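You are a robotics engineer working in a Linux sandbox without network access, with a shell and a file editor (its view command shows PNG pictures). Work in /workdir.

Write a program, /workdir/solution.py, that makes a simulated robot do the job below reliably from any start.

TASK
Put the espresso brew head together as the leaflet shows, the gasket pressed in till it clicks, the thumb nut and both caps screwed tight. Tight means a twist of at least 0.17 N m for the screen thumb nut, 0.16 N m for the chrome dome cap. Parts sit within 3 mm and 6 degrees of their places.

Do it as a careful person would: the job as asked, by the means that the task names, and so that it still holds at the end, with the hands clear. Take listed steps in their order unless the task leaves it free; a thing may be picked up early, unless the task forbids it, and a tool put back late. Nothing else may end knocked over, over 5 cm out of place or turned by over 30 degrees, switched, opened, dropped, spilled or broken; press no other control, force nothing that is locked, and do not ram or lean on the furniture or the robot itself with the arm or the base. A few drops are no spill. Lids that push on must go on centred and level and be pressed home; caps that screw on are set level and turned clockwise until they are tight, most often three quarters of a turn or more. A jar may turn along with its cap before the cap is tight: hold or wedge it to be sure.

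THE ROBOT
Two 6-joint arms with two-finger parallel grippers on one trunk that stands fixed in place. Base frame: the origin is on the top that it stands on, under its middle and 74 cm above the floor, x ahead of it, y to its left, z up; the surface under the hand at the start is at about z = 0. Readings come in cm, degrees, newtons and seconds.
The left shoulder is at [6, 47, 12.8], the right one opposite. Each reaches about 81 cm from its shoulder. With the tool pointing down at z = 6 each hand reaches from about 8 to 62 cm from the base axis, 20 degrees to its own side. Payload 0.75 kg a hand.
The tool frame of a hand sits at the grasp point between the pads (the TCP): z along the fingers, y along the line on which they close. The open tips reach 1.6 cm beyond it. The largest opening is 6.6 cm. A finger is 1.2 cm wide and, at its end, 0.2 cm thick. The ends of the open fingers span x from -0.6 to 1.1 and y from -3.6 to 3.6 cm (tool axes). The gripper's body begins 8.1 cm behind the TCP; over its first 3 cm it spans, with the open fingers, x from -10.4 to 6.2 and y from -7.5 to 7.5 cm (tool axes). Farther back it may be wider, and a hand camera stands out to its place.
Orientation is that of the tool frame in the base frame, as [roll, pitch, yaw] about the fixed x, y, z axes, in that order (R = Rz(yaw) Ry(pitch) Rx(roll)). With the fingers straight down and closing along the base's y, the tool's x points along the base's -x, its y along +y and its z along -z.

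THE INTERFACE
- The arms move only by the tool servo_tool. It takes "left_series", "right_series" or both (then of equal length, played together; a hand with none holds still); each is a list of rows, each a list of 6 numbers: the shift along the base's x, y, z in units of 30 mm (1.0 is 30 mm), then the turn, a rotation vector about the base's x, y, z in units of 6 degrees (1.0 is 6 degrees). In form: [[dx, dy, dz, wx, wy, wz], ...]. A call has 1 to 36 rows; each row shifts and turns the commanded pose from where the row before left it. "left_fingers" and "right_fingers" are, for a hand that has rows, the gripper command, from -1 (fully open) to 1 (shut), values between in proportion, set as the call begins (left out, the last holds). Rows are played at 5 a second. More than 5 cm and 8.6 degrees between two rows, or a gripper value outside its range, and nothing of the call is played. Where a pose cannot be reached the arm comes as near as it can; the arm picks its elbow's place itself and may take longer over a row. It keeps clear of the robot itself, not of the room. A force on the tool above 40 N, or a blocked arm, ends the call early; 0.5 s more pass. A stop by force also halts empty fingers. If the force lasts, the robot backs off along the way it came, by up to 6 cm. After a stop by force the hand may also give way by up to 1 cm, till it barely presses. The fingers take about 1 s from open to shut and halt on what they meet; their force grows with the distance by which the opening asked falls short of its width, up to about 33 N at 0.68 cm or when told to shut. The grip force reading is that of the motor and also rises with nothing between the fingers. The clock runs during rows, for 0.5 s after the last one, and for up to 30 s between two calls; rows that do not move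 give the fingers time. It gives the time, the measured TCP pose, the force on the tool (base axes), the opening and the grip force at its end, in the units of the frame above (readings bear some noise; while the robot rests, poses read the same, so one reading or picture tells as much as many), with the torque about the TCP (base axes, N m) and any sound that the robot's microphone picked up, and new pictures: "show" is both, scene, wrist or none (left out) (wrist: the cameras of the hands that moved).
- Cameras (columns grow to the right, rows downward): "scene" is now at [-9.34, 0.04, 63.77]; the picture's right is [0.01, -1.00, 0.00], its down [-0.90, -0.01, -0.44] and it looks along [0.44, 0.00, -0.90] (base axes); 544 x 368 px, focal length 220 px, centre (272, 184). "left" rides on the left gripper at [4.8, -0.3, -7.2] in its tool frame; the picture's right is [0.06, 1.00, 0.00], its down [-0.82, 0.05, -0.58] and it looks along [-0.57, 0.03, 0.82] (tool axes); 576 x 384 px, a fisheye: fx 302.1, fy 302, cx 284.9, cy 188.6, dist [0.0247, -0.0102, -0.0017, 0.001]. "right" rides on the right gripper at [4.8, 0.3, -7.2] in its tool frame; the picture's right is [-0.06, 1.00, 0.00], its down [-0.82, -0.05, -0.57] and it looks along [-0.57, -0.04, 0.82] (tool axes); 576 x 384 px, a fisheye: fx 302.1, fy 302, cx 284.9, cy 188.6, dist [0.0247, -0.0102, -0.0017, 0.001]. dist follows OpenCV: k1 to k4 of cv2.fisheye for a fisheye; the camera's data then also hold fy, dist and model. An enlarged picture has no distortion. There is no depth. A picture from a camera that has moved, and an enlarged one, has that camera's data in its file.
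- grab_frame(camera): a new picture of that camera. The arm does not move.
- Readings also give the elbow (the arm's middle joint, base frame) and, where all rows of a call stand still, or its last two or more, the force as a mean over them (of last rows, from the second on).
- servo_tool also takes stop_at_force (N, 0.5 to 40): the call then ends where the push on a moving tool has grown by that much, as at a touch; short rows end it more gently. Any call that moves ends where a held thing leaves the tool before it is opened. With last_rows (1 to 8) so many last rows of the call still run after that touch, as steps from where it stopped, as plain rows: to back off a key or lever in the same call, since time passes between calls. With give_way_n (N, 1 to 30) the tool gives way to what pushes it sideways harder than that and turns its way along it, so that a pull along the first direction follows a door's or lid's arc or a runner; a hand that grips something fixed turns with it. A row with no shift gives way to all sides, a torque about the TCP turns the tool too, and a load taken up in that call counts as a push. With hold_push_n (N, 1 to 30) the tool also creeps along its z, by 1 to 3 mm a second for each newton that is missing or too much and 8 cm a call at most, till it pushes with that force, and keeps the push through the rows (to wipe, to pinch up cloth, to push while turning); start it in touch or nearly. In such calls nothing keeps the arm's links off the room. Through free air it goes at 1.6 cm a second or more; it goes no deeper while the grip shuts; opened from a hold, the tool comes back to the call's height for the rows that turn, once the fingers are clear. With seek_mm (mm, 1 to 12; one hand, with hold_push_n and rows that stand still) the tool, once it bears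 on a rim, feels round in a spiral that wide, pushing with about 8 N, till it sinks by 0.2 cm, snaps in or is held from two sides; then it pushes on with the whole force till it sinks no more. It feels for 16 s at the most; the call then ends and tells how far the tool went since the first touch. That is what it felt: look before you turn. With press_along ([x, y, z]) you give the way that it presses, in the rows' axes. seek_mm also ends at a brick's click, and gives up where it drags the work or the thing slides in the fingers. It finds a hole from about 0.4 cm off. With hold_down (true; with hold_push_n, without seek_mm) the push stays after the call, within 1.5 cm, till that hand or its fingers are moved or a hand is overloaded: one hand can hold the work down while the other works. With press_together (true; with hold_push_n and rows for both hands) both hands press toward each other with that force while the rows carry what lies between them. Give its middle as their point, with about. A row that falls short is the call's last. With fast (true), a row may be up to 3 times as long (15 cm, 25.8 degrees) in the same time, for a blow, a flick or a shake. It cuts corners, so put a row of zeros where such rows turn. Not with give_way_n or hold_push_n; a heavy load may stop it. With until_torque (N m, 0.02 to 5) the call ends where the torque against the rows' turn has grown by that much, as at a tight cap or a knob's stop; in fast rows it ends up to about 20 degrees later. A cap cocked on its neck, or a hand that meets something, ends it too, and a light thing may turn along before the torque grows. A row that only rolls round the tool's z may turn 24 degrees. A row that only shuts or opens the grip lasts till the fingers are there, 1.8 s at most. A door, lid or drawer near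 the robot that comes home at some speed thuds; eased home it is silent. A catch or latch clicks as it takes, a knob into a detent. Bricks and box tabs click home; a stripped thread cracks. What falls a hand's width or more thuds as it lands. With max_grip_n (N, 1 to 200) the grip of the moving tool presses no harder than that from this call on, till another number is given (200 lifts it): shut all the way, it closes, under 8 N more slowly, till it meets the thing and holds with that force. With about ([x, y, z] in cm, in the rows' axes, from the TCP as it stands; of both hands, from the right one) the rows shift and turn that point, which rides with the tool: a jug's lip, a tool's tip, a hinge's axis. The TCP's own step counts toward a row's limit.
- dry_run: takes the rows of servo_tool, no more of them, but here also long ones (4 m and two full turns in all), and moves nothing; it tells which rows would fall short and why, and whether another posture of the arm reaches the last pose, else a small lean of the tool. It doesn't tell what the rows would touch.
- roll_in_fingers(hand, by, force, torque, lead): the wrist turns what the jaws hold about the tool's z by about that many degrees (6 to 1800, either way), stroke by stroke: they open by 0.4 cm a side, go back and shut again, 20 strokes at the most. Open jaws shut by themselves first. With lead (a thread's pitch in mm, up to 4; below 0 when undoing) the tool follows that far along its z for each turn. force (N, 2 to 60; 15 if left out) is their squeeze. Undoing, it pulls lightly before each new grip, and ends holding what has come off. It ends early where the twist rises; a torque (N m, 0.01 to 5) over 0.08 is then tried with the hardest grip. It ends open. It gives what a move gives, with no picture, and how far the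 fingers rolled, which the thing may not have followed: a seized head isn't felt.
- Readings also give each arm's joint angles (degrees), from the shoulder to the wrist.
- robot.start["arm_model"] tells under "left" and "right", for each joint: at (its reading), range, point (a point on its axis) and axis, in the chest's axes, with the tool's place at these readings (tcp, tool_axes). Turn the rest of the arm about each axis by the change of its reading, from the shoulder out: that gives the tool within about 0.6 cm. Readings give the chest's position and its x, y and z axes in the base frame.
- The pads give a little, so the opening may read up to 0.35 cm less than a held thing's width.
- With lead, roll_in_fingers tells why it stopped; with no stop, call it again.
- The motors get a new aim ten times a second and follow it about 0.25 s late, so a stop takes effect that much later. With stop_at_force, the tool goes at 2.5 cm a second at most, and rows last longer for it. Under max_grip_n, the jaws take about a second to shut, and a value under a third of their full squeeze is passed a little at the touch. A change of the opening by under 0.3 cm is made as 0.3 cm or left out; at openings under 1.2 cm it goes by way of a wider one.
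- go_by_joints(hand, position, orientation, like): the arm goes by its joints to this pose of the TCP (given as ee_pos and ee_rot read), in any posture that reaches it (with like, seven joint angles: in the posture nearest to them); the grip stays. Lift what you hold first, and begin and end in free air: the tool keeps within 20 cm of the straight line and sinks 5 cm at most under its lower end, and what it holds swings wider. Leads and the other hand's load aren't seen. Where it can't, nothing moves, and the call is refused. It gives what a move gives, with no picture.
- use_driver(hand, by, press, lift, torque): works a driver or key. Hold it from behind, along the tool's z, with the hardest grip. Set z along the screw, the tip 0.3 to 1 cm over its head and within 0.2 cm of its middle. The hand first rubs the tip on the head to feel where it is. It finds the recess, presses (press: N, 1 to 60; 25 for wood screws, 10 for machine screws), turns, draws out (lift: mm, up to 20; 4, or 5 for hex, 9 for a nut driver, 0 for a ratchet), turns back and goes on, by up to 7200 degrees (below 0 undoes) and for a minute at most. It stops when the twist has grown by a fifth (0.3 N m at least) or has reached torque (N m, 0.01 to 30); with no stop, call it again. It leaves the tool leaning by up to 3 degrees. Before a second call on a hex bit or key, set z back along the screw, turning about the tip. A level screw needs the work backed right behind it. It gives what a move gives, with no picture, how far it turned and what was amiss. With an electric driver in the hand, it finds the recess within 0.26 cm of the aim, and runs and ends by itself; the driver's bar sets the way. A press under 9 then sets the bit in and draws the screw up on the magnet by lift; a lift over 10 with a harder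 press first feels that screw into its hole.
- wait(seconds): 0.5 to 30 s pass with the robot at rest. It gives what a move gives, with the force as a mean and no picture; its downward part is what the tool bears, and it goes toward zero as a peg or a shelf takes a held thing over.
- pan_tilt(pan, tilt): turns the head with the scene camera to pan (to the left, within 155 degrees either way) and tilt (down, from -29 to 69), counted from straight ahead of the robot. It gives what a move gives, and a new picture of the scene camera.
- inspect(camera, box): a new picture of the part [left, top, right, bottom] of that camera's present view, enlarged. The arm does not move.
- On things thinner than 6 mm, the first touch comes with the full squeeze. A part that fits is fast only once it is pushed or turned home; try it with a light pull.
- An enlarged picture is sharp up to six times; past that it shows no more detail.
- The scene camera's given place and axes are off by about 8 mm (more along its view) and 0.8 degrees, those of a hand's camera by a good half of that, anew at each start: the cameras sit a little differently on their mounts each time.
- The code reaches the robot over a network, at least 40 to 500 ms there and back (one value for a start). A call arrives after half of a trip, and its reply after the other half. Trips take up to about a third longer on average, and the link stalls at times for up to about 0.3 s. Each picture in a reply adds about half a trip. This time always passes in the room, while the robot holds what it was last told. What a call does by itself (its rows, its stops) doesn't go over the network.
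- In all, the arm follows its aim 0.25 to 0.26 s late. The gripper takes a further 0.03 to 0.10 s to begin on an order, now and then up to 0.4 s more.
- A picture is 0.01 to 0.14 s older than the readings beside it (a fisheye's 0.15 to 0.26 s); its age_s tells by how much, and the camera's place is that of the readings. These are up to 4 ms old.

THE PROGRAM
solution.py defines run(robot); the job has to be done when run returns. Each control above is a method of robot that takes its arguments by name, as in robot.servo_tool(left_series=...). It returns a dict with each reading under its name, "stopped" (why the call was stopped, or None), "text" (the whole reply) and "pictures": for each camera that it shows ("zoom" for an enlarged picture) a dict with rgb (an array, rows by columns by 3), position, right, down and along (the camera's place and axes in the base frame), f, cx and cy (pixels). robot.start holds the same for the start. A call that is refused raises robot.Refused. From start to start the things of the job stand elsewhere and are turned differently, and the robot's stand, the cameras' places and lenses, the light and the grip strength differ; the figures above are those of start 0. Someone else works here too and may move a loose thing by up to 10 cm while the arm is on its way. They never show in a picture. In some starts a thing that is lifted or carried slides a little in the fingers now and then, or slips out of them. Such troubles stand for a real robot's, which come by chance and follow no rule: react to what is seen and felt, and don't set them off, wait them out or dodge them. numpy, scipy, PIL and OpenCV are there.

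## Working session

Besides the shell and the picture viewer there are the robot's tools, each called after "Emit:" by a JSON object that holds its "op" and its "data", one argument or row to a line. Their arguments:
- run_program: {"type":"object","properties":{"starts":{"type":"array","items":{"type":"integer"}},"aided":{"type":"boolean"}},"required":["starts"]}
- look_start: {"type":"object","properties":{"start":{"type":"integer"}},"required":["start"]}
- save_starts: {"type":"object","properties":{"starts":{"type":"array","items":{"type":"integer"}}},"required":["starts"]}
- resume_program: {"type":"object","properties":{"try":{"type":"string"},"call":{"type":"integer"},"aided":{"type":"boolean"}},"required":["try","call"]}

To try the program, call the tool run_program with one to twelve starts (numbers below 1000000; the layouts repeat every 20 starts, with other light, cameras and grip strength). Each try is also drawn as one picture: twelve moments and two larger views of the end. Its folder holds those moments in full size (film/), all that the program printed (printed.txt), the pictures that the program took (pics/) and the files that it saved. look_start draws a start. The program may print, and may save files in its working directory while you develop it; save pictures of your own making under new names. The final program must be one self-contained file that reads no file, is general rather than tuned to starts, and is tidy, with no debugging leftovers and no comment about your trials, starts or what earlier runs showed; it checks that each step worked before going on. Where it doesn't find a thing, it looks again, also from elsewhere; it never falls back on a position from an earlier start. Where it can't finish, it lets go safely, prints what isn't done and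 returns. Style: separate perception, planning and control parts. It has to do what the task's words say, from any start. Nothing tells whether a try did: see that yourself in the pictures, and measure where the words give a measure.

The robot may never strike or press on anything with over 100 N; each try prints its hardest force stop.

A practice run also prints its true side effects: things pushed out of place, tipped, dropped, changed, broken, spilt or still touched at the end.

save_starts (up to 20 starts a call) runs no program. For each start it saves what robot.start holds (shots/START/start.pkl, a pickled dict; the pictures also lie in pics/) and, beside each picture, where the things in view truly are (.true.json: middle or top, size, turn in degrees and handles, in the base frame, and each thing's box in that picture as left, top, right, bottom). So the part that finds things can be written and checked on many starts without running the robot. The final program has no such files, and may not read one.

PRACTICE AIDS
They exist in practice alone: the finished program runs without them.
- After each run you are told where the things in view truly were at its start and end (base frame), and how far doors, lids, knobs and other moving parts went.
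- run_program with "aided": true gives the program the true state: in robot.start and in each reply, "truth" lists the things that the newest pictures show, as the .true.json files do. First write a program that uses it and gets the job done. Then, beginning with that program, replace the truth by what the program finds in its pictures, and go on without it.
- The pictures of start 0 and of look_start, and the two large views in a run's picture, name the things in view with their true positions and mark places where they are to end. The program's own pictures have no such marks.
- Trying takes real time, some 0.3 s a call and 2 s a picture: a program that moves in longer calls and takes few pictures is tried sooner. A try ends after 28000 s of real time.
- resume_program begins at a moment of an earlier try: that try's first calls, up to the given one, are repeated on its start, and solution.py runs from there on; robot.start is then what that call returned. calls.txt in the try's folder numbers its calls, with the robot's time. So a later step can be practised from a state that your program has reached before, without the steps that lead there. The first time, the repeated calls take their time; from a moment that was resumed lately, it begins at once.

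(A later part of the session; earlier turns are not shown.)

```bash
cd /workdir && cat src/g_plan.py
```

```text
# ======================================================================================
# Planning: what an arm reaches, what is in its way, and how to take and carry a part
# ======================================================================================

FULL_SPAN = 59.3        # shoulder to wrist, a little short of a straight arm
TRAVEL_HEIGHT = 17.0    # of the tool, with a held part well above the brew head


def stance_of(side, tool):
    """A pose about the shoulder: radius, bearing, height, twist, lean outward and sideways."""
    out = tool[:3, 3] - SHOULDERS[side]
    lean = turn_onto(-UP, tool[:3, 2])
    last_joint = wrap(heading(skeleton(side, tool)[1][4] @ tool[:3, :3]) - 90)
    twist = last_joint + wrap(heading(turn(-lean) @ tool[:3, 1]) - 90 - heading(out) - last_joint)
    lean = turn(-UP * heading(out)) @ lean
    return np.array([norm(out[:2]), heading(out), tool[2, 3], twist, -lean[1], lean[0]])


def pose_of(side, stance):
    radius, bearing, height, twist, lean_out, lean_aside = stance
    position = flat(SHOULDERS[side]) + radius * towards(bearing) + height * UP
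    return pose(position, turn(UP * bearing) @ turn([lean_aside, -lean_out, 0]) @ fingers_down(twist))


def overreach(model, tool):
    """By how much a pose is beyond the arm's stretch or its wrist's range; 0 or less is fine."""
    reading = model.reading_for(tool)
    points, axes = skeleton(model.side, reading)
    pitch = angle_between(axes[3], axes[5])
    return max(norm(points[3] - points[0]) - FULL_SPAN, (pitch - 121) / 3, (18 - pitch) / 3,
               (angle_between(axes[4], reading[:3, 1]) - 160) / 3,
               10 - norm((points[3] - points[0])[:2]))


def strain(model, tool):
    """The cost of working with an arm so straight that it neither feels nor yields lengthwise."""
    wrist = carry(model.reading_for(tool), -HAND * UP)
    return max(0.0, norm(wrist - SHOULDERS[model.side]) - 56)


def leaned_into_reach(model, tool, slack=0.0):
    """The pose with the least added outward lean that the arm can take, or comes nearest to."""
    stance, best = stance_of(model.side, tool), (np.inf, tool)
    for extra in range(0, 51, 2):
        leaned = pose_of(model.side, stance + [0, 0, 0, 0, extra, 0])
        best = min(best, (overreach(model, leaned), leaned), key=lambda each: each[0])
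        if best[0] <= slack:
            break
    return best[1]


def solid(*ranges):
    """Points all through a box, closer together across the tool than along it."""
    return box_corners(*(np.linspace(*ends, int(np.ptp(ends) / spacing) + 2)
                         for ends, spacing in zip(ranges, (1.8, 1.8, 4))))


HAND_POINTS = np.concatenate([solid((-10.4, 0), (-3, 3), (-8.1, -11)),
                              solid((-3, 3), (-7.5, 7.5), (-8.1, -14)),
                              solid((3, 6.4), (-2, 2), (-6.2, -12)),
                              solid((-3, 3), (-3, 3), (-14, -23))])


def finger_points(gap):
    return np.concatenate([finger_corners(half, length)
                           for half in (-gap / 2, gap / 2) for length in (1, 2, 3, 4, 6)])


def outside_box(points, low, high):
    beyond = np.maximum(np.subtract(low, points), points - np.asarray(high))
    return norm(np.maximum(beyond, 0), axis=-1) + np.minimum(beyond.max(-1), 0)


def outside_post(points, centre, radius, height):
    radial = norm(points[:, :2] - centre[:2], axis=1)
    return outside_box(np.c_[radial, points[:, 2]], (-99, -99), (radius, height))


def distance_map(mask):
    """For each cell of the table, how far it is outside a marked area (negative inside)."""
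    mask = mask.astype(np.uint8)
    return cv2.distanceTransform(1 - mask, cv2.DIST_L2, 5) - cv2.distanceTransform(mask, cv2.DIST_L2, 5)


def look_up(layer, x, y):
    column = np.clip(np.round(x - Table.XS[0]), 0, len(Table.XS) - 1).astype(int)
    row = np.clip(np.round(y - Table.YS[0]), 0, len(Table.YS) - 1).astype(int)
    return layer[row, column]


class Room:
    """The things that a hand has to keep clear of, but for a part at apart_from.

    Unless told to reckon closely, it takes the brew head for one block.
    """

    CELLS = np.stack(np.meshgrid(Table.XS, Table.YS, [0]), -1)[:, :, 0]

    def __init__(self, table, body, fitted, apart_from, closely):
        self.body, self.fitted, self.closely = body, fitted, closely
        self.parts = [(group[0].place, group[0].kind.shape) for group in table.clusters()
                      if apart_from is None or norm(flat(group[0].place - apart_from)) > 2.5]
        self.to_clutter = distance_map(~table.bare)
        # Whatever large hides the far side of the table counts as the leaflet.
        hidden = ~table.bare & (self.CELLS[..., 0] > 38)
        if body is not None:
            hidden &= outside_box(carry(inv(body), self.CELLS), -BOARD, BOARD) > 2
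        large = cv2.morphologyEx(hidden.astype(np.uint8), cv2.MORPH_OPEN, np.ones((7, 7)))
        self.to_leaflet = distance_map(large)

    def to_brew_head(self, points):
        local = carry(inv(self.body), points)
        return np.min([*(outside_box(local, *box) for box in BODY_BOXES),
                       *(outside_post(local, *post) for post in body_posts(self.fitted))])

    def clearance(self, points):
        """The least distance from these points to anything that stands on the table."""
        x, y, z = points.T
        gaps = [np.maximum(look_up(self.to_leaflet, x - 0.25 * z, y) - 1, z - 28),
                outside_post(points, np.zeros(2), 5.5, 9), np.hypot(x + 0.12 * z, y) - 3]
        for shoulder in SHOULDERS.values():
            gaps += [outside_post(points, shoulder, 11, 2), outside_post(points, shoulder, 7.5, 18)]
        gaps += [outside_post(points, place, shape.radius, shape.height) for place, shape in self.parts]
        if self.body is not None:
            local = carry(inv(self.body), points)
            gaps.append(outside_box(local, -BOARD, (*BOARD[:2], BOARD_TOP)))
            gaps.append(self.to_brew_head(points) if self.closely else outside_box(local, *HEAD_BLOCK))
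        return min(np.min(gap) for gap in gaps)

    def headroom(self, points):
        """The clearance, also from the table and from anything low and unknown on it."""
        x, y, z = points.T
        over_clutter = np.maximum(look_up(self.to_clutter, x, y) - 0.5, z - 2.0)
        return min(self.clearance(points), z.min(), over_clutter.min())


def between_stances(side, first, last):
    count = int(np.ceil(np.max(np.abs(last - first) / [3, 3.5, 3, 7, 5, 5])))
    return [pose_of(side, stance) for stance in np.linspace(first, last, count + 1)[1:]]


def sweep(side, start, end):
    """Poses from one to another that keep within the wrist's range."""
    return between_stances(side, stance_of(side, start), stance_of(side, end))


def routes(model, room, start, end):
    """Ways from one pose to another round the shoulder, drawn in more or less; the best first."""
    first, last = stance_of(model.side, start), stance_of(model.side, end)
    points = np.concatenate([HAND_POINTS, finger_points(OPEN), [UP * 5]])
    options = []
    for limit in (99, 46, 38, 30):
        inner = [np.r_[np.clip(stance[0], 20, limit), stance[1:]] for stance in (first, last)]
        corners = [first, *inner, last]
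        poses = [tool for a, b in zip(corners, corners[1:]) for tool in between_stances(model.side, a, b)]
        clearance = room.clearance(np.concatenate([carry(tool, points) for tool in [start, *poses]]))
        options.append((min(clearance, 3.0) + 0.01 * limit, poses))
    for _, poses in sorted(options, key=lambda option: -option[0]):
        yield [leaned_into_reach(model, tool) for tool in poses[:-1]] + [end]


def viewpoint(model, eye, target, roll=0.0):
    """The tool pose that has the camera at eye, with the target just ahead of the fingers."""
    sight = target - eye
    rotation = fingers_down(heading(sight), angle_between(sight, -UP) - 14) @ turn(UP * roll)
    return pose(eye - rotation @ model.mount()[:3, 3], rotation)


def lookouts_round(model, room, place):
    """Poses from which the camera sees the table all round a place."""
    bearing = heading(place - SHOULDERS[model.side])
    tools = [pose(flat(place) - 4 * towards(bearing + twist) + UP * 23, fingers_down(bearing + twist))
             for twist in (0, 100, -100)]
    tools = [leaned_into_reach(model, tool) for tool in tools]
    return [tool for tool in tools if is_free(model, room, [tool])]


def close_lookouts(model, room, point):
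    """Up to three poses for close looks at a point from different sides, past the brew head."""
    bearing, options = heading(point - SHOULDERS[model.side]), []
    for twist in (0, 100, -100, 50, -50, 150, -150):
        for height in (8, 11, 14):
            tool = pose(point + UP * height - 1.5 * towards(bearing + twist), fingers_down(bearing + twist))
            tool = leaned_into_reach(model, tool)
            if is_free(model, room, [tool]) and room.clearance(carry(tool, finger_points(OPEN))) > 1:
                sight = np.linspace(point, (tool @ model.mount())[:3, 3], 20)[2:]
                options.append((room.to_brew_head(sight) < 0.5, tool))
                break
    return [tool for _, tool in sorted(options, key=lambda option: option[0])[:3]]


# Leans of the fingers, tried in turn where an arm has to reach far out or close in.
LEANS = (0, 3, 6, -8, 9, 12, -14, 16, 20, -20, 25, -26, -32)
RELAY_COST = 5.0
TIPS = np.array([0.25, 0.0, TIP_Z])     # the middle between the fingertips, in tool axes


def held_as_planned(kind, lean):
    """The pose in the tool's axes of a part that stood upright when it was gripped at this lean."""
    rotation = fingers_down(0, lean).T
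    return pose([*kind.axis, TIP_Z] - rotation @ UP * (kind.shape.height - kind.depth), rotation)


def holding(held, foot, yaw, up=UP):
    """The tool pose that has a held part stand at foot, with the camera facing yaw."""
    return pose(foot, turn(turn_onto(UP, up)) @ turn(UP * yaw)) @ inv(held)


def opening_for(kind):
    return min(OPEN, kind.width + 1.8)


def is_free(model, room, tools, spare=0.0):
    """Whether the arm reaches all of these poses, with some to spare, and has room for its hand."""
    if any(overreach(model, tool) > -spare for tool in tools):
        return False
    return room.headroom(np.concatenate([carry(tool, HAND_POINTS) for tool in tools])) > 0.5


def plan_on_table(model, room, kind, place, held):
    """The facings at which a part can be taken from the table or put there, as (cost, yaw)."""
    bearing = heading(place - SHOULDERS[model.side])
    options = []
    for twist in range(-150, 151, 15):
        tool = holding(held, place, bearing + twist)
        fingers = room.clearance(carry(tool, finger_points(opening_for(kind))))
        if fingers > 0 and is_free(model, room, [tool, raised(tool, kind.depth + 1)]):
            hand = room.headroom(carry(tool, HAND_POINTS))
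            beside = place + np.outer([-1, 1], towards(bearing + twist + 90)) * (kind.shape.radius + 2)
            clutter = look_up(room.to_clutter, *beside[:, :2].T).min()
            cost = 3 * max(0, 1.5 - fingers) + max(0, 3 - hand) + 0.5 * max(0, 1.5 - clutter)
            options.append((cost + abs(twist) / 90, bearing + twist))
    return sorted(options)


def plan_on_body(model, room, step, held, spare=0.0):
    """The facings at which a held part can be brought to its place on the body, as (cost, yaw)."""
    low, high = (carry(room.body, step.foot(z)) for z in (step.seat, step.entry + 0.8))
    bearing = heading(low - SHOULDERS[model.side])
    options = []
    for twist in range(-120, 121, 15):
        tools = [holding(held, foot, bearing + twist) for foot in (low, high)]
        if is_free(model, room, tools, spare):
            hand = room.clearance(carry(tools[0], HAND_POINTS))
            cost = abs(twist) / 90 + max(0, 3 - hand) + 0.5 * strain(model, tools[0])
            options.append((cost, bearing + twist))
    return sorted(options)


def plan_stroke(model, room, kind, foot):
    """The cost, the grip and the facing of the start of a long clockwise stroke."""
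    bearing = heading(foot - SHOULDERS[model.side])
    yaws = bearing + np.arange(140, -141, -7)
    best = (np.inf, None, None)
    for lean in (lean for lean in LEANS if abs(lean) / 6 + 1 < best[0]):
        held = held_as_planned(kind, lean)
        free = [is_free(model, room, [holding(held, foot + UP * 0.6, yaw)], spare=1.0) for yaw in yaws]
        runs = np.split(yaws, np.flatnonzero(np.diff(free)) + 1)[0 if free[0] else 1::2]
        longest = max(runs, key=len, default=())
        if len(longest) > 10:
            cost = abs(lean) / 6 + 50 / len(longest) + strain(model, holding(held, foot, longest[0])) / 2
            best = min(best, (cost, held, longest[0]), key=lambda plan: plan[0])
    return best


def about_axis(held, angle):
    """The motion, in the tool's axes, that turns a held part clockwise about its axis."""
    return pivot(held[:3, 3], -angle * held[:3, 2])


def free_turn(model, room, tool, held):
    """By how much a held part can be turned clockwise in one stroke."""
    angle = 0
    while angle < 273 and is_free(model, room, [tool @ about_axis(held, angle + 7)], spare=0.3):
        angle += 7
    return angle


def plan_press(model, room, point, twist):
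    """The pose with the least lean that has the fingertips at a point; or None."""
    for lean in LEANS:
        rotation = fingers_down(heading(point - SHOULDERS[model.side]) + twist, lean)
        tool = pose(point - rotation @ TIPS, rotation)
        if is_free(model, room, [tool, raised(tool, 1)]):
            return tool
    return None


@dataclass
class Grip:
    """How an arm is to take a part from the table."""
    cost: float
    model: ArmModel
    kind: Kind
    place: np.ndarray
    yaw: float
    lean: float
    fitter: ArmModel = None     # the arm that it has to be put down for, if it cannot be fitted so

    def tool(self, place=None):
        place = self.place if place is None else place
        return holding(held_as_planned(self.kind, self.lean), place, self.yaw)


def plan_grips(model, room, kind, place, leans):
    """The grips of a part on the table, the better ones first. leans gives the cost of each."""
    for lean, extra in leans.items():
        for cost, yaw in plan_on_table(model, room, kind, place, held_as_planned(kind, lean))[:3]:
            yield Grip(cost + extra + abs(lean) / 5, model, kind, place, yaw, lean)


def fitting_leans(model, room, step):
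    """The leans at which an arm can do a step, each with its cost."""
    leans = {}
    for lean in (lean for lean in LEANS if abs(lean) <= 20):
        plans = plan_on_body(model, room, step, held_as_planned(step.kind, lean), spare=0.7)
        if plans:
            leans[lean] = plans[0][0] + abs(lean) / (2 if step.pitch else 5)
    return leans


def plan_step(models, room, step, place):
    """The grips that a step can begin with, the better ones first."""
    leans = {model: fitting_leans(model, room, step) for model in models}
    fitter = min(models, key=lambda model: min(leans[model].values(), default=np.inf))
    if not leans[fitter]:
        return ()
    relay = dict.fromkeys(LEANS, RELAY_COST + min(leans[fitter].values()))
    direct = [plan_grips(model, room, step.kind, place, leans[model]) for model in models]
    relayed = [(replace(grip, fitter=fitter) for grip in plan_grips(model, room, step.kind, place, relay))
               for model in models]
    return best_first(direct + relayed)


def best_first(plans):
    return heapq.merge(*plans, key=lambda plan: plan.cost)


def free_places(room, models, near):
    """Bare places on the table that these arms reach with ease, the handiest first."""
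    cells = Room.CELLS[::2, ::2].reshape(-1, 3)
    space = np.minimum(look_up(room.to_clutter, *cells[:, :2].T),
                       outside_box(carry(inv(room.body), cells), -BOARD, BOARD))
    for place, shape in room.parts:
        space = np.minimum(space, norm(cells - place, axis=1) - shape.radius)
    radii = np.array([norm(flat(cells - SHOULDERS[model.side]), axis=1) for model in models])
    cost = (np.maximum(8 - space, 0) + 0.5 * np.maximum(radii.max(0) - 50, 0)
            + np.maximum(25 - radii.min(0), 0) + np.maximum(16 - norm(cells, axis=1), 0)
            + 0.05 * norm(cells - near, axis=1))
    usable = (space > 3.5) & (radii.max(0) < 58) & (radii.min(0) > 20) & (cells[:, 0] > 4)
    return [cells[k] for k in np.argsort(cost) if usable[k]]


# How a part can rest on the table. One grip turns it by a quarter turn at most.
UPRIGHT, LYING, UPSIDE_DOWN = range(3)
RESCUE_PLAY = 1.2       # by how much the fingers open beyond the width of a fallen part


def posture_of(frame):
    return int(round(angle_between(frame[:3, 2], UP) / 90))


def resting(shape, held, posture):
    """The frame, in the tool's axes, in which a held part is upright once it rests in a posture."""
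    if posture != LYING:
        return held if posture == UPRIGHT else turned_over(shape, held)
    up = unit(np.cross(held[:3, 2], np.cross([1e-3, 0, -1], held[:3, 2])))
    return pose(middle_of(shape, held) - up * shape.radius, turn(turn_onto(-UP, up)) @ fingers_down(0).T)


def ground_clearance(rest, width):
    """How far the hand is off the table as it puts a part down; below 0 if the fingers touch."""
    hand, fingers = (carry(inv(rest), points)[:, 2].min() for points in (HAND_POINTS, finger_points(width)))
    return hand if fingers > 0.05 else -1.0


@dataclass
class Rescue:
    """How an arm is to take a part that has gone astray, and the posture to put it down in."""
    cost: float
    model: ArmModel
    kind: Kind
    frame: np.ndarray   # the part's pose
    held: np.ndarray
    width: float
    posture: int

    def tool(self, frame=None, back=0.0):
        return (self.frame if frame is None else frame) @ inv(self.held) @ pose(-UP * back)


def odd_grips(kind, frame):
    """Ways to grip a part in any pose: across its axis, a ring by its wall, or from end to end.

    Each is (cost, the part's pose with y along the grip where it can be, the tool's pose, width).
    """
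    shape, axis, wall = kind.shape, frame[:3, 2], -kind.axis[1]
    middle, level = middle_of(shape, frame), unit(np.cross(UP + [1e-4, 0, 0], axis))
    beyond = (shape.height / 2 - 0.6 * kind.depth) * (1 if axis[2] > -0.5 else -1)
    width = 2 * max(r for r, low, top in shape.drums if low <= shape.height / 2 + beyond <= top)
    spins = range(0, 360, 20) if abs(axis[2]) > 0.9 else (0, 180, 20, 160, -20, -160)
    closings = [(turn(spin * axis) @ level, kind.width if wall else width) for spin in spins]
    closings += [(sign * axis, shape.height) for sign in (1, -1) if abs(axis[2]) < 0.6]
    for closing, width in closings:
        across = abs(closing @ axis) < 0.5
        for lean in range(-48, 57, 4) if across else (0, 12, -12, 24):
            along = turn(-lean * closing) @ unit(closing * closing[2] - UP)
            if across:
                tips = middle + beyond * axis + wall * closing + 0.3 * along
                part = pose(frame[:3, 3], np.c_[np.cross(closing, axis), closing, axis])
            else:
                tips, part = middle + min(0.3, 1.3 - shape.radius) * along, frame
            if not (wall and across and along @ axis * np.sign(beyond) > -0.55):
                rotation = np.c_[np.cross(closing, along), closing, along]
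                cost = abs(lean) / 40 + 5 * abs(closing[2]) + 3 * (not across)
                yield cost, part, pose(tips - rotation @ TIPS, rotation), width


def plan_rescues(models, room, kind, frame, worst=UPSIDE_DOWN):
    """The ways to take a part that has gone astray and put it down in a posture, at worst this one."""
    shape = kind.shape
    frames = [frame, turned_over(shape, frame)] if kind.reversible else [frame]
    for cost, part, tool, width in (grip for each in frames for grip in odd_grips(kind, each)):
        held, opened = inv(tool) @ part, finger_points(min(OPEN, width + RESCUE_PLAY))
        grounds = [ground_clearance(resting(shape, held, posture), width) for posture in range(worst + 1)]
        posture = next((posture for posture, ground in enumerate(grounds) if ground > 0.6), None)
        if posture is None or carry(tool, opened)[:, 2].min() < 0.05:
            continue
        way = [tool, tool @ pose(-2 * UP), raised(tool @ pose(-2 * UP), 3)]
        fingers = room.clearance(np.concatenate([carry(each, opened) for each in way]))
        hand = min(grounds[posture], room.headroom(carry(tool, HAND_POINTS)))
        clutter = look_up(room.to_clutter, *carry(tool, opened[opened[:, 2] > 0.5])[:, :2].T).min()
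        cost += (8 * posture + 3 * max(0, 0.8 - fingers) + 20 * (fingers < 0) + 2 * max(0, 2 - hand)
                 + np.clip(1 - clutter, 0, 2))
        for model in models if fingers > -0.35 and hand > 0.5 else ():
            if is_free(model, room, way, spare=0.5):
                yield Rescue(cost + strain(model, tool), model, kind, part, held, width, posture)
```

```bash
cd /workdir && cat src/b_things.py devrun.py ed.py
```

```text
# ======================================================================================
# The things
# ======================================================================================


@dataclass(frozen=True)
class Shape:
    """A round thing that stands on z = 0."""
    drums: tuple    # (radius, bottom, top) of the cylinders that make up its outside
    rims: tuple     # (radius, height) of its sharp circles
    foot: tuple = ()        # those at its lower end
    wire: float = 0.0       # the radius of the wire, if it is a coil
    ribbed: bool = False    # along its first cylinder

    @property
    def radius(self):
        return max(radius for radius, _, _ in self.drums)

    @property
    def height(self):
        return max([top for _, _, top in self.drums] + [z for _, z in self.rims])


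# The body's frame lies on the table under the middle of its board, x from bowl to flange.
BOARD = np.array([11.95, 6.45, 1.58])   # half length, half width, height of the upper edge
BOWL, MIDDLE_PORT, END_PORT = (np.array([x, 0.0, 0.0]) for x in (-5.5, 2.2, 8.0))
NECK = ((1.2, 6.5, 7.17),)
NECK_RIMS = ((1.6, 6.38), (1.52, 6.5), (1.2, 7.17), (1.09, 7.3))
BODY = (
    (BOWL, Shape(((3.6, 4.4, 5.59),), ((3.6, 5.59), (3.53, 5.7), (2.93, 5.7), (2.84, 5.59)))),
    (BOWL, Shape(((0.3, 5.6, 8.1),), ())),
    (MIDDLE_PORT, Shape(NECK, NECK_RIMS + ((1.05, 7.3), (0.93, 7.17)))),
    (END_PORT, Shape(NECK, NECK_RIMS + ((0.83, 7.3), (0.73, 7.17)))),
)
BOARD_TOP = 1.8
# The lowest and highest corners of the trunk, the flange and the clamps.
BODY_BOXES = (((-5.5, -1.85, 0), (10.8, 1.85, 5.3)), ((10.5, -3.0, 0), (11.5, 3.0, 6.3)),
              ((4.3, -4.3, 0), (6.3, 4.3, 2.6)))
HEAD_BLOCK = ((-9.1, -3.6, 0), (11.5, 3.6, 9))


def body_posts(fitted):
    """The bowl, the stud, the ports and the parts fitted to them, as (place, radius, top)."""
    return [(BOWL, 3.6, 5.7), (BOWL, 0.6, 8.1), (MIDDLE_PORT, 1.8, 7.3), (END_PORT, 1.8, 7.3),
            *((place, shape.radius, place[2] + shape.height) for place, shape in fitted)]


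@dataclass(frozen=True)
class Kind:
    """A kind of part, and how it is gripped."""
    name: str
    colour: str
    shape: Shape
    width: float            # between the fingers
    depth: float            # of the fingertips under its top
    force: float            # N
    axis: tuple = (0.25, 0.0)   # where its axis passes the fingertips, in the tool's x and y
    reversible: bool = False    # the same either way up
    droop: float = 0.0          # the slope of its axis when it lies


DIFFUSER = Kind("brass diffuser", "brass", Shape(
    drums=((2.0, 0.12, 1.46),),
    rims=((2.0, 1.46), (1.9, 1.6), (0.435, 1.6), (0.355, 1.42)),
    foot=((2.0, 0.12), (1.9, 0.0), (0.435, 0.0))), 4.0, 0.9, 25)
SCREEN = Kind("shower screen", "steel", Shape(
    drums=((2.2, 0.05, 1.12),),
    rims=((2.2, 1.12), (2.165, 1.2), (0.375, 1.22)),
    foot=((2.2, 0.05), (2.05, 0.0))), 4.4, 0.7, 25)
GASKET = Kind("group gasket", "red", Shape(
    drums=((2.8, 0.12, 1.36),),
    rims=((2.8, 1.36), (2.7, 1.5), (2.365, 1.48), (2.265, 1.37)),
    foot=((2.8, 0.12), (2.7, 0.0), (2.365, 0.02))), 0.55, 0.6, 12, (0.25, -2.53))
NUT = Kind("thumb nut", "brass", Shape(
    drums=((0.66, 0.05, 0.45), (1.19, 0.45, 1.32)),
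    rims=((1.2, 1.32), (1.125, 1.4), (0.407, 1.4), (0.333, 1.32)),
    foot=((1.19, 0.47), (0.66, 0.04), (0.39, 0.0))), 2.4, 0.9, 25, (0.05, 0.0))
PIN = Kind("valve pin", "brass", Shape(
    drums=((0.9, 0.35, 1.6), (0.6, 1.6, 3.84)),
    rims=((0.9, 1.6), (0.6, 3.84), (0.45, 4.0)),
    foot=((0.9, 0.35), (0.65, 0.0))), 1.2, 1.2, 25, droop=0.14)
SPRING = Kind("valve spring", "steel", Shape(
    drums=((0.83, 0.17, 2.23),), rims=tuple((0.85, 0.4 * k) for k in range(7)), wire=0.07),
    1.75, 1.0, 15, reversible=True)
FILTER = Kind("jet filter", "blue", Shape(
    drums=((0.7, 0.1, 3.89),),
    rims=((0.7, 2.75), (0.7, 3.89), (0.6, 4.0)),
    foot=((0.7, 0.1), (0.6, 0.0))), 1.4, 1.1, 15)
CAP = Kind("dome cap", "steel", Shape(
    drums=((1.59, 0.1, 2.61), (1.4, 2.61, 3.1)),
    rims=((1.6, 2.61), (1.55, 2.73), (1.4, 3.1)),
    foot=((1.59, 0.1), (1.5, 0.0), (1.25, 0.0)), ribbed=True), 3.2, 1.8, 25, (0.05, 0.0))
KINDS = (DIFFUSER, SCREEN, GASKET, NUT, PIN, SPRING, FILTER, CAP)


@dataclass(frozen=True, eq=False)
class Step:
    """A step of the leaflet. The heights are those of the part's foot."""
    text: str
    kind: Kind
    site: np.ndarray
    entry: float        # where it first has to fit
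    let_go: float       # down to where the fingers take it
    seat: float         # where it ends
    close_fit: bool = False
    pressed: bool = False
    pitch: float = 0.0  # of its thread

    def foot(self, height):
        return self.site + UP * height


STEPS = (
    Step("diffuser on the stud", DIFFUSER, BOWL, 8.1, 5.3, 5.2, close_fit=True),
    Step("screen on the stud", SCREEN, BOWL, 6.9, 5.9, 5.8, close_fit=True),
    Step("gasket round the screen", GASKET, BOWL, 7.0, 6.45, 5.2, pressed=True),
    Step("thumb nut on the stud", NUT, BOWL, 8.1, 7.6, 7.0, pitch=0.1),
    Step("pin into the middle port", PIN, MIDDLE_PORT, 7.3, 5.1, 5.0),
    Step("spring over the pin", SPRING, MIDDLE_PORT, 9.0, 6.8, 6.6),
    Step("filter into the end port", FILTER, END_PORT, 7.3, 5.1, 5.0),
    Step("cap on the middle port", CAP, MIDDLE_PORT, 9.0, 7.1, 6.6, pitch=0.15),
    Step("cap on the end port", CAP, END_PORT, 9.0, 7.1, 6.6, pitch=0.15),
)
"""dev helpers used from solution.py during practice"""
import pickle,time,sys,traceback,numpy as np,functools,io,os
import sol
from sol import *
np.set_printoptions(precision=2,suppress=True,linewidth=220)
cv2.setNumThreads(1)
USUAL=('time_s','left_ee','right_ee','left_contact','right_contact','left_mean','right_mean','left_torque','right_torque','left_finger_gap','right_finger_gap','left_gripper','right_gripper','left_joint angles','right_joint angles','left_elbow','right_elbow','chest','left joints allow','right joints allow','head pan','truth','stops so far')
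class Logged:
    def __init__(s,robot,base=0): s._r=robot; s.start=robot.start; s.Refused=robot.Refused; s.log=[]; s.state=robot.start; s.tag=''; s.base=base; s.truth={}
    def __getattr__(s,name):
        f=getattr(s._r,name)
        def call(**k):
            r=f(**k)
            if 'left_ee_pos' in r: s.state=r
            fr=sys._getframe(2); st=[]
            while fr and len(st)<8:
                if fr.f_code.co_filename.endswith('sol.py'): st.append(fr.f_code.co_name)
                fr=fr.f_back
            if name=='inspect':
                os.makedirs('own',exist_ok=True); cv2.imwrite('own/%03d.png'%(s.n+1),r['pictures']['zoom']['rgb'][...,::-1],[cv2.IMWRITE_PNG_COMPRESSION,1])
            slim=dict(r,pictures={c:{a:b for a,b in p.items() if a!='rgb'} for c,p in (r.get('pictures') or {}).items()})
            s.log.append(dict(n=s.n+1,name=name,tag=s.tag+' '+'<'.join(st),args=k,reply=slim,state={a:b for a,b in s.state.items() if a not in('pictures','truth','text')}))
            if name=='dry_run':
                if 'in reach' not in r['text'] and 0: print('   dry',s.n,'<'.join(st[:5]),r['text'][:130].split('short:')[-1])
            elif name!='inspect':
                odd=[x for x in r['text'].split('\n') if not x.startswith(USUAL) and 'torque grew' not in x]
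                if odd: print('   !! call',s.n,'<'.join(st[:4]),odd)
            return r
        return call
    @property
    def n(s): return s.base+len(s.log)
    def save(s): pickle.dump(s.log,open('log.pkl','wb'))
    def true(s,kind,near):
        key={'brass diffuser':'diffuser','shower screen':'shower','group gasket':'gasket','thumb nut':'nut','valve pin':'pin','valve spring':'spring','jet filter':'filter','dome cap':'cap','body':'body'}[getattr(kind,'name',kind)]
        for l in s.log[::-1][:3]:
            c=[t for t in l['reply'].get('truth',[]) if key in t['name']]
            if c:
                t=min(c,key=lambda t:norm(np.array(t['centre'][:2])-near[:2])); return f"T{t['centre'][:2]} z{t['foot_top_z']} tilt{t['tilt']}"+(f" yaw{t['yaw']}" if key=='body' or t['tilt']>5 else '')
        return ''
class P(pickle.Pickler):
    def persistent_id(s,o):
        if isinstance(o,Kind): return ('k',o.name)
        if isinstance(o,Shape):
            for k in KINDS:
                if k.shape is o: return ('s',k.name)
        if isinstance(o,Logged): return ('r','')
class U(pickle.Unpickler):
    robot=None
    def persistent_load(s,p):
        if p[0]=='r': return s.robot
        k=[k for k in KINDS if k.name==p[1]][0]; return k if p[0]=='k' else k.shape
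def checkpoint(shop,name):
    r=shop.link.robot; rd=shop.link.readings; shop.link.readings={a:b for a,b in rd.items() if a!='pictures'}
    P(open(f'ck_{name}.pkl','wb')).dump((shop,r.n)); shop.link.readings=rd
    print('== CK',name,'call',r.n,'t',rd['time_s'],'cpu %.0f'%time.process_time())
def restore(robot,path):
    u=U(open(path,'rb')); u.robot=robot; shop,n=u.load()
    shop.link.__dict__.setdefault('heard_click',bool(getattr(shop.link,'sounds',0) and len(shop.fitted)>2)); shop.__dict__.setdefault('astray',{}); shop.__dict__.setdefault('missed',[])
    if robot is not None:
        robot.base=n
        if 'left_ee_pos' in robot.start: shop.link.readings=robot.start
    return shop
last={}
def wrap_(owner,name,after,before=None):
    f=getattr(owner,name)
    @functools.wraps(f)
    def g(*a,**k):
        if before: before(*a,**k)
        try: out=f(*a,**k)
        except Setback as e:
            print('   setback in',name,':',e)
            raise
        if after: after(out,*a,**k)
        return out
    setattr(owner,name,g)
def instrument(r):
    def m(): return '%.2f'%last['fit'].matches[0] if last.get('fit') else '-'
    def m3(kind): return '%.2f'%max(f.matches[0] for f in last['fits'][-(1 if kind.shape.wire else 5):])
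    for n in('fit_part','fit_load'): wrap_(sol,n,lambda out,*a,**k:last.update(fit=out,fits=last.get('fits',[])[-4:]+[out]))
    fits=[]
    wrap_(sol,'fit_body',lambda out,*a,**k:fits.append(out))
    wrap_(sol,'refind_body',lambda out,*a,**k:last.update(body=max(fits[-3:],key=lambda f:sum(f.matches))))
    W,A,H=Workshop,Assembler,Hand
    wrap_(W,'see_part',lambda o,w,h,kind,place,reach:print('  %d part'%r.n,m3(kind),o,r.true(kind,place)))
    def ld(o,w,h,fresh=False):
        if h.load is None: print('  %d load LOST gap'%r.n,h.gap); return
        p=h.load.pose; print('  %d load'%r.n,m(),'gap',h.gap,'top',carry(p,UP*h.load.kind.shape.height),'axis',np.degrees(p[:2,2]).round(1),'foot',(h.tool@p)[:3,3],r.true(h.load.kind,h.tool[:3,3]))
    wrap_(W,'see_load',ld)
    def bd(o,w,h):
        f=last['body']; b=o[0] if isinstance(o,tuple) else o
        print('  %d body'%r.n,*(('NONE',np.round(f.matches,2),[int(c) for c in f.counts]) if b is None else (np.round(f.matches,2),[int(c) for c in f.counts],b[:3,3],'yaw %.1f'%heading(b[:3,0]),'tilt %.1f'%angle_between(b[:3,2],UP))),r.true('body',w.body[:3,3]))
    wrap_(W,'see_body',bd)
    wrap_(W,'see_on_body',lambda o,w,h,kind,body,foot,*a:print('  %d onbody'%r.n,m(),None if o is None else carry(inv(body),o[:3,3])-foot,'at %.2f'%foot[2],'' if o is None else 'tilt %.1f'%angle_between(o[:3,2],body[:3,2]),r.true(kind,carry(body,foot))))
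    wrap_(W,'search',None,lambda w,kind,near:print('  %d SEARCH'%r.n,kind.name,near))
    wrap_(A,'take',None,lambda a,h,g:print(' %d take'%r.n,h.side,g.kind.name,g.place,'RELAY' if g.fitter else '','twist %.0f lean %d cost %.1f'%(wrap(g.yaw-heading(g.place-SHOULDERS[h.side])),g.lean,g.cost)))
    wrap_(A,'put_down',lambda o,a,h,*x:print(' %d PUT DOWN'%r.n,h.side,h.tool[:3,3]))
    wrap_(H,'lower',lambda o,h,goal,*a,**k:print('  %d lowered left %.2f'%(r.n,o),'miss',h.miss(goal)[:2],'push %.1f'%h.push))
    wrap_(H,'stroke',lambda o,h,held,angle,t,**k:print('  %d stroke %d/%d'%(r.n,o[0],angle),h.side,o[1],'twist %.2f'%h.twist,'F',h.read('contact_force'),'gap',h.gap))
    def tg(o,h,held,angle,t):
        tw=[]
        for l in r.log[::-1]:
            if 'play<tighten' not in l['tag']: break
            tw.append(l['reply'][h.side+'_torque'][2])
        print('  %d tighten %.2f'%(r.n,o),'target %.2f'%t,tw[::-1],'gap',h.gap)
    wrap_(H,'tighten',tg)
    wrap_(H,'seek',lambda o,h:print('  %d SEEK'%r.n,(h.tool@h.load.pose)[:3,3]))
    def pr(o,a,h,step):
        print('  %d pressed'%r.n,[(l['reply'].get(h.side+'_mean force'),l['reply']['heard']) for l in r.log if l['reply'].get('heard') and 'press' in l['tag']])
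    wrap_(A,'press',pr)
    def fr(kind,f): return 'None' if f is None else '%s tilt %.0f yaw %.0f'%(middle_of(kind.shape,f),angle_between(f[:3,2],UP),heading(f[:3,2]))
    wrap_(W,'suspects',lambda o,w,kind,near,whole_table:print('  %d suspects'%r.n,whole_table,o[:,:2].round(0).tolist()))
    wrap_(W,'examine',lambda o,w,kind,point:print('  %d examine'%r.n,point.mean(0),'%.2f'%o[0],fr(kind,o[1]),r.true(kind,point.mean(0)),'cpu %.0f'%time.process_time()))
    wrap_(W,'track_down',lambda o,w,kind:print('  %d TRACKED'%r.n,kind.name,fr(kind,o)))
    wrap_(W,'see_stray',lambda o,w,h,kind,f,reach:print('  %d stray'%r.n,m(),fr(kind,o),r.true(kind,f[:3,3])))
    wrap_(A,'grab',lambda o,a,h,g:print(' %d grabbed'%r.n,o,'gap',h.gap),lambda a,h,g:print(' %d grab'%r.n,h.side,g.kind.name,'cost %.1f width %.1f -> posture %d'%(g.cost,g.width,g.posture),'stance',stance_of(h.side,g.tool()),'cpu %.0f'%time.process_time()))
    def start(a,step): r.tag=str(STEPS.index(step)); checkpoint(a.shop,r.tag); print('STEP',r.tag,step.text)
    wrap_(A,'do',None,start)
def inject(r,chance,steps=range(9),mode=None):
    """test of the recovery: opens the fingers somewhere on the way"""
    rng=np.random.default_rng(int(abs(r.start['left_ee_pos'][0]*1000+r.start['right_ee_pos'][1]*7000))); seen=set(); old=Assembler.hover
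    def hover(a,hand,step):
        k=STEPS.index(step); shop=a.shop
        if k in seen: return old(a,hand,step)
        seen.add(k)
        if k not in steps or rng.uniform()>chance: return old(a,hand,step)
        how=mode or rng.choice(['way']*6+['hover'])
        if how=='way':
            yaws=plan_on_body(hand.model,shop.room(),step,hand.load.pose)
            if not yaws: return old(a,hand,step)
            goal=leaned_into_reach(hand.model,holding(hand.load.pose,carry(shop.body,step.foot(max(step.entry+2.3,10.6))),yaws[0][1]))
            way=shop.way_to(hand,goal); n=max(1,int(len(way)*rng.uniform(0.0,1.0)))
            hand.follow(way[:n],rest=0); rest=way[n:n+2]
        else: old(a,hand,step); rest=[]
        load,hand.load=hand.load,None; at=hand.tool@load.pose
        hand.follow(rest,rest=4,**{hand.side+'_fingers':-1.0}); hand.set_gap(0,15)
        r.wait(seconds=2)
        print(' %d INJECT'%r.n,how,step.kind.name,at[:3,3])
        raise Lost(load.kind,at)
    Assembler.hover=hover
def main(robot,resume=None,step=0,stop=99,prepare=None,drops=None):
    r=Logged(robot); instrument(r)
    if drops: inject(r,*drops)
    try:
        if resume is None and stop==99: return sol.run(r)
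        if resume is None: shop=Workshop(r); shop.survey()
        else: shop=restore(r,f'/workdir/runs/{resume}/ck_{step}.pkl')
        a=Assembler(shop)
        if prepare: prepare(r,shop,a)
        for s in STEPS[step:stop]: a.do(s)
        shop.park(); print('dev done')
    except Exception:
        print('CRASH',traceback.format_exc())
    finally:
        r.save(); print(' '*2600+'\n'+'calls',r.n,'pics',sum(l['name']=='inspect' for l in r.log),'cpu %.0f'%time.process_time())
def sub(f,a,b):
    f=[x for x in __import__('glob').glob('/workdir/src/*.py') if x.split('/')[-1].startswith(f+'_')][0] if len(f)==1 else f
    s=open(f).read(); assert s.count(a)==1,(f,a,s.count(a)); open(f,'w').write(s.replace(a,b))
def between(f,a,b,new):
    f=[x for x in __import__('glob').glob('/workdir/src/*.py') if x.split('/')[-1].startswith(f+'_')][0] if len(f)==1 else f
    s=open(f).read(); assert s.count(a)==1,(f,a,s.count(a)); i=s.index(a); j=s.index(b,i) if b else len(s); open(f,'w').write(s[:i]+new+s[j:])
```

View /tmp/m.png

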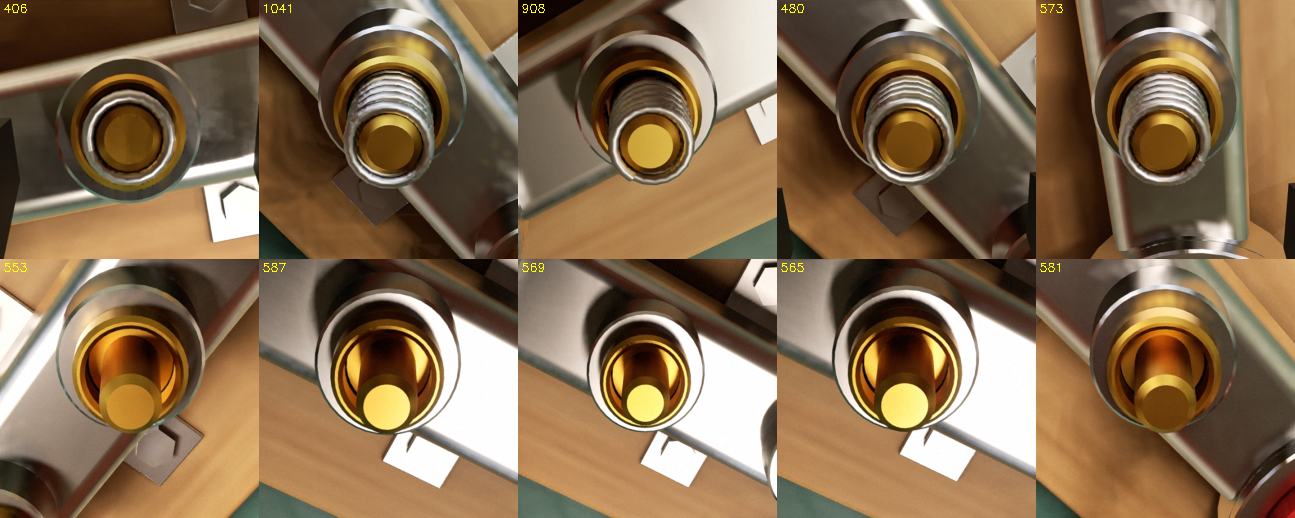

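```bash
cd /workdir && ls runs | tail -8; awk '/STEP 4/,/STEP 5/' runs/063_start33/printed.txt | cut -c1-210 | head -70
```

```text
061_start90
062_start90
063_start30
063_start31
063_start32
063_start33
063_start34
063_start35
STEP 4 pin into the middle port
 494 take right valve pin [ 27.17 -43.68   0.  ]  twist 0 lean 0 cost 0.0
  499 part 0.94 [ 27.13 -43.79  -0.13] T[27.1, -44.0] z[0.0, 4.0] tilt0
  502 part 0.92 [ 27.14 -43.79  -0.09] T[27.1, -44.0] z[0.0, 4.0] tilt0
  506 load 0.82 gap 1.08 top [ 0.2  -0.01  0.25] axis [ 0.3 -0.1] foot [ 27.14 -43.81  -0.09] T[27.1, -44.0] z[0.0, 4.0] tilt0
 511 INJECT way valve pin [ 29.21 -30.11  12.86]
Setback: the valve pin has gone astray.
  526 suspects False [[22.0, -31.0], [21.0, -13.0], [38.0, -25.0]]
  542 examine [ 22.   -31.14   1.1 ] 1.44 [ 21.71 -31.26   0.72] tilt 99 yaw -154 T[21.7, -31.4] z[-0.7, 2.4] tilt98 yaw-56.0 cpu 117
  542 TRACKED valve pin [ 21.71 -31.26   0.85] tilt 98 yaw -154
 544 grab right valve pin cost 14.1 width 4.0 -> posture 1 stance [22.05 45.15  2.16 71.35 11.42  8.73] cpu 119
  548 stray 0.71 [ 21.7  -31.26   0.71] tilt 98 yaw -154 T[21.7, -31.4] z[-0.7, 2.4] tilt98 yaw-56.0
  551 stray 0.77 [ 21.7  -31.27   0.72] tilt 98 yaw -155 T[21.7, -31.4] z[-0.7, 2.4] tilt98 yaw-56.0
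   !! call 552 play<nudge<settle<grab ['stopped in row 3 (right hand): the force on the tool passed its limit at 67 N (the readings are from after the stop); the commanded pose is now the measured one']
   !! call 553 play<nudge<settle<grab ['stopped in row 3 (right hand): the force on the tool passed its limit at 62 N (the readings are from after the stop); the commanded pose is now the measured one']
   !! call 554 play<nudge<settle<grab ['stopped in row 3 (right hand): the force on the tool passed its limit at 63 N (the readings are from after the stop); the commanded pose is now the measured one']
   !! call 555 play<nudge<settle<grab ['stopped in row 3 (right hand): the force on the tool passed its limit at 48 N (the readings are from after the stop); the commanded pose is now the measured one']
   !! call 556 play<nudge<settle<grab ['stopped in row 3 (right hand): the force on the tool passed its limit at 50 N (the readings are from after the stop); the commanded pose is now the measured one']
   !! call 557 play<nudge<settle<grab ['stopped in row 3 (right hand): the force on the tool passed its limit at 49 N (the readings are from after the stop); the commanded pose is now the measured one']
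   !! call 558 play<nudge<settle<grab ['stopped in row 3 (right hand): the force on the tool passed its limit at 48 N (the readings are from after the stop); the commanded pose is now the measured one']
   setback in grab : the arm does not get there
Setback: the arm does not get there.
  575 suspects False [[22.0, -31.0], [38.0, -25.0], [21.0, -13.0]]
  591 examine [ 22.03 -31.18   1.1 ] 1.50 [ 21.71 -31.27   0.69] tilt 99 yaw -155 T[21.7, -31.4] z[-0.7, 2.4] tilt98 yaw-56.0 cpu 131
  591 TRACKED valve pin [ 21.71 -31.27   0.85] tilt 98 yaw -155
 593 grab right valve pin cost 14.1 width 4.0 -> posture 1 stance [22.05 45.12  2.16 71.22 11.44  8.7 ] cpu 133
  597 stray 0.71 [ 21.69 -31.26   0.72] tilt 97 yaw -154 T[21.7, -31.4] z[-0.7, 2.4] tilt98 yaw-56.0
  600 stray 0.75 [ 21.7  -31.28   0.73] tilt 98 yaw -155 T[21.7, -31.4] z[-0.7, 2.4] tilt98 yaw-56.0
   !! call 601 play<nudge<settle<grab ['stopped in row 3 (right hand): the force on the tool passed its limit at 49 N (the readings are from after the stop); the commanded pose is now the measured one']
   !! call 602 play<nudge<settle<grab ['stopped in row 3 (right hand): the force on the tool passed its limit at 56 N (the readings are from after the stop); the commanded pose is now the measured one']
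   !! call 603 play<nudge<settle<grab ['stopped in row 3 (right hand): the force on the tool passed its limit at 50 N (the readings are from after the stop); the commanded pose is now the measured one']
   !! call 604 play<nudge<settle<grab ['stopped in row 3 (right hand): the force on the tool passed its limit at 64 N (the readings are from after the stop); the commanded pose is now the measured one']
   !! call 605 play<nudge<settle<grab ['stopped in row 3 (right hand): the force on the tool passed its limit at 74 N (the readings are from after the stop); the commanded pose is now the measured one']
   !! call 606 play<nudge<settle<grab ['stopped in row 3 (right hand): the force on the tool passed its limit at 49 N (the readings are from after the stop); the commanded pose is now the measured one']
   !! call 607 play<nudge<settle<grab ['stopped in row 3 (right hand): the force on the tool passed its limit at 66 N (the readings are from after the stop); the commanded pose is now the measured one']
   setback in grab : the arm does not get there
Setback: the arm does not get there.
  624 suspects False [[22.0, -31.0], [38.0, -25.0], [21.0, -13.0]]
  640 examine [ 22.04 -31.16   1.1 ] 1.47 [ 21.71 -31.27   0.7 ] tilt 99 yaw -154 T[21.7, -31.4] z[-0.7, 2.4] tilt98 yaw-56.0 cpu 145
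  640 TRACKED valve pin [ 21.71 -31.27   0.85] tilt 98 yaw -154
 642 grab right valve pin cost 14.6 width 4.0 -> posture 1 stance [  21.91   43.92    2.05 -107.52   11.24    8.95] cpu 146
  646 stray 0.65 [ 21.71 -31.32   0.69] tilt 98 yaw -155 T[21.7, -31.4] z[-0.7, 2.4] tilt98 yaw-56.0
  649 stray 0.61 [ 21.73 -31.35   0.73] tilt 98 yaw -155 T[21.7, -31.4] z[-0.7, 2.4] tilt98 yaw-56.0
   !! call 650 play<nudge<settle<grab ['stopped in row 3 (right hand): the force on the tool passed its limit at 57 N (the readings are from after the stop); the commanded pose is now the measured one']
   !! call 651 play<nudge<settle<grab ['stopped in row 3 (right hand): the force on the tool passed its limit at 54 N (the readings are from after the stop); the commanded pose is now the measured one']
   !! call 652 play<nudge<settle<grab ['stopped in row 3 (right hand): the force on the tool passed its limit at 49 N (the readings are from after the stop); the commanded pose is now the measured one']
   !! call 653 play<nudge<settle<grab ['stopped in row 3 (right hand): the force on the tool passed its limit at 52 N (the readings are from after the stop); the commanded pose is now the measured one']
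   !! call 654 play<nudge<settle<grab ['stopped in row 3 (right hand): the force on the tool passed its limit at 52 N (the readings are from after the stop); the commanded pose is now the measured one']
   !! call 655 play<nudge<settle<grab ['stopped in row 3 (right hand): the force on the tool passed its limit at 55 N (the readings are from after the stop); the commanded pose is now the measured one']
   !! call 656 play<nudge<settle<grab ['stopped in row 3 (right hand): the force on the tool passed its limit at 48 N (the readings are from after the stop); the commanded pose is now the measured one']
   setback in grab : the arm does not get there
Setback: the arm does not get there.
  673 suspects False [[22.0, -31.0], [38.0, -25.0], [21.0, -13.0]]
  689 examine [ 21.99 -31.13   1.1 ] 1.47 [ 21.71 -31.26   0.7 ] tilt 99 yaw -154 T[21.7, -31.4] z[-0.7, 2.4] tilt98 yaw-56.0 cpu 158
  689 TRACKED valve pin [ 21.71 -31.26   0.85] tilt 98 yaw -154
 691 grab right valve pin cost 14.6 width 4.0 -> posture 1 stance [  21.91   43.93    2.05 -107.52   11.24    8.95] cpu 159
  695 stray 0.62 [ 21.73 -31.34   0.64] tilt 97 yaw -155 T[21.7, -31.4] z[-0.7, 2.4] tilt98 yaw-56.0
  698 stray 0.62 [ 21.71 -31.36   0.72] tilt 98 yaw -155 T[21.7, -31.4] z[-0.7, 2.4] tilt98 yaw-56.0
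   !! call 699 play<nudge<settle<grab ['stopped in row 3 (right hand): the force on the tool passed its limit at 49 N (the readings are from after the stop); the commanded pose is now the measured one']
   !! call 700 play<nudge<settle<grab ['stopped in row 3 (right hand): the force on the tool passed its limit at 41 N (the readings are from after the stop); the commanded pose is now the measured one']
   !! call 701 play<nudge<settle<grab ['stopped in row 3 (right hand): the force on the tool passed its limit at 48 N (the readings are from after the stop); the commanded pose is now the measured one']
   !! call 705 play<nudge<settle<grab ["right hand out of reach, approached as far as the arm can: row 1 (row 1: the arm would meet the robot's body; short by 0.5 cm and 1.0 degrees)"]
   !! call 707 play<follow<rise<let_go ['stopped in row 3 (right hand): the force on the tool passed its limit at 50 N (the readings are from after the stop); the commanded pose is now the measured one']
   setback in grab : the arm does not get there
Setback: the arm does not get there.
  723 suspects False [[23.0, -31.0], [38.0, -25.0], [21.0, -13.0]]
  739 examine [ 38.1  -25.32   1.1 ] 1.02 [ 38.2  -25.41   0.3 ] tilt 81 yaw 43 T[22.1, -31.2] z[-0.7, 2.3] tilt97 yaw-54.0 cpu 171
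  754 examine [ 20.75 -13.43   2.9 ] 0.94 [ 21.98 -13.97   2.43] tilt 94 yaw 95 T[22.1, -31.2] z[-0.7, 2.3] tilt97 yaw-54.0 cpu 180
  769 examine [ 26.51 -17.86   7.4 ] 1.18 [ 24.98 -17.81   6.96] tilt 160 yaw 95 T[22.1, -31.2] z[-0.7, 2.3] tilt97 yaw-54.0 cpu 194
  784 examine [ 32.79 -17.36   6.8 ] 0.00 None T[22.1, -31.2] z[-0.7, 2.3] tilt97 yaw-54.0 cpu 221
```

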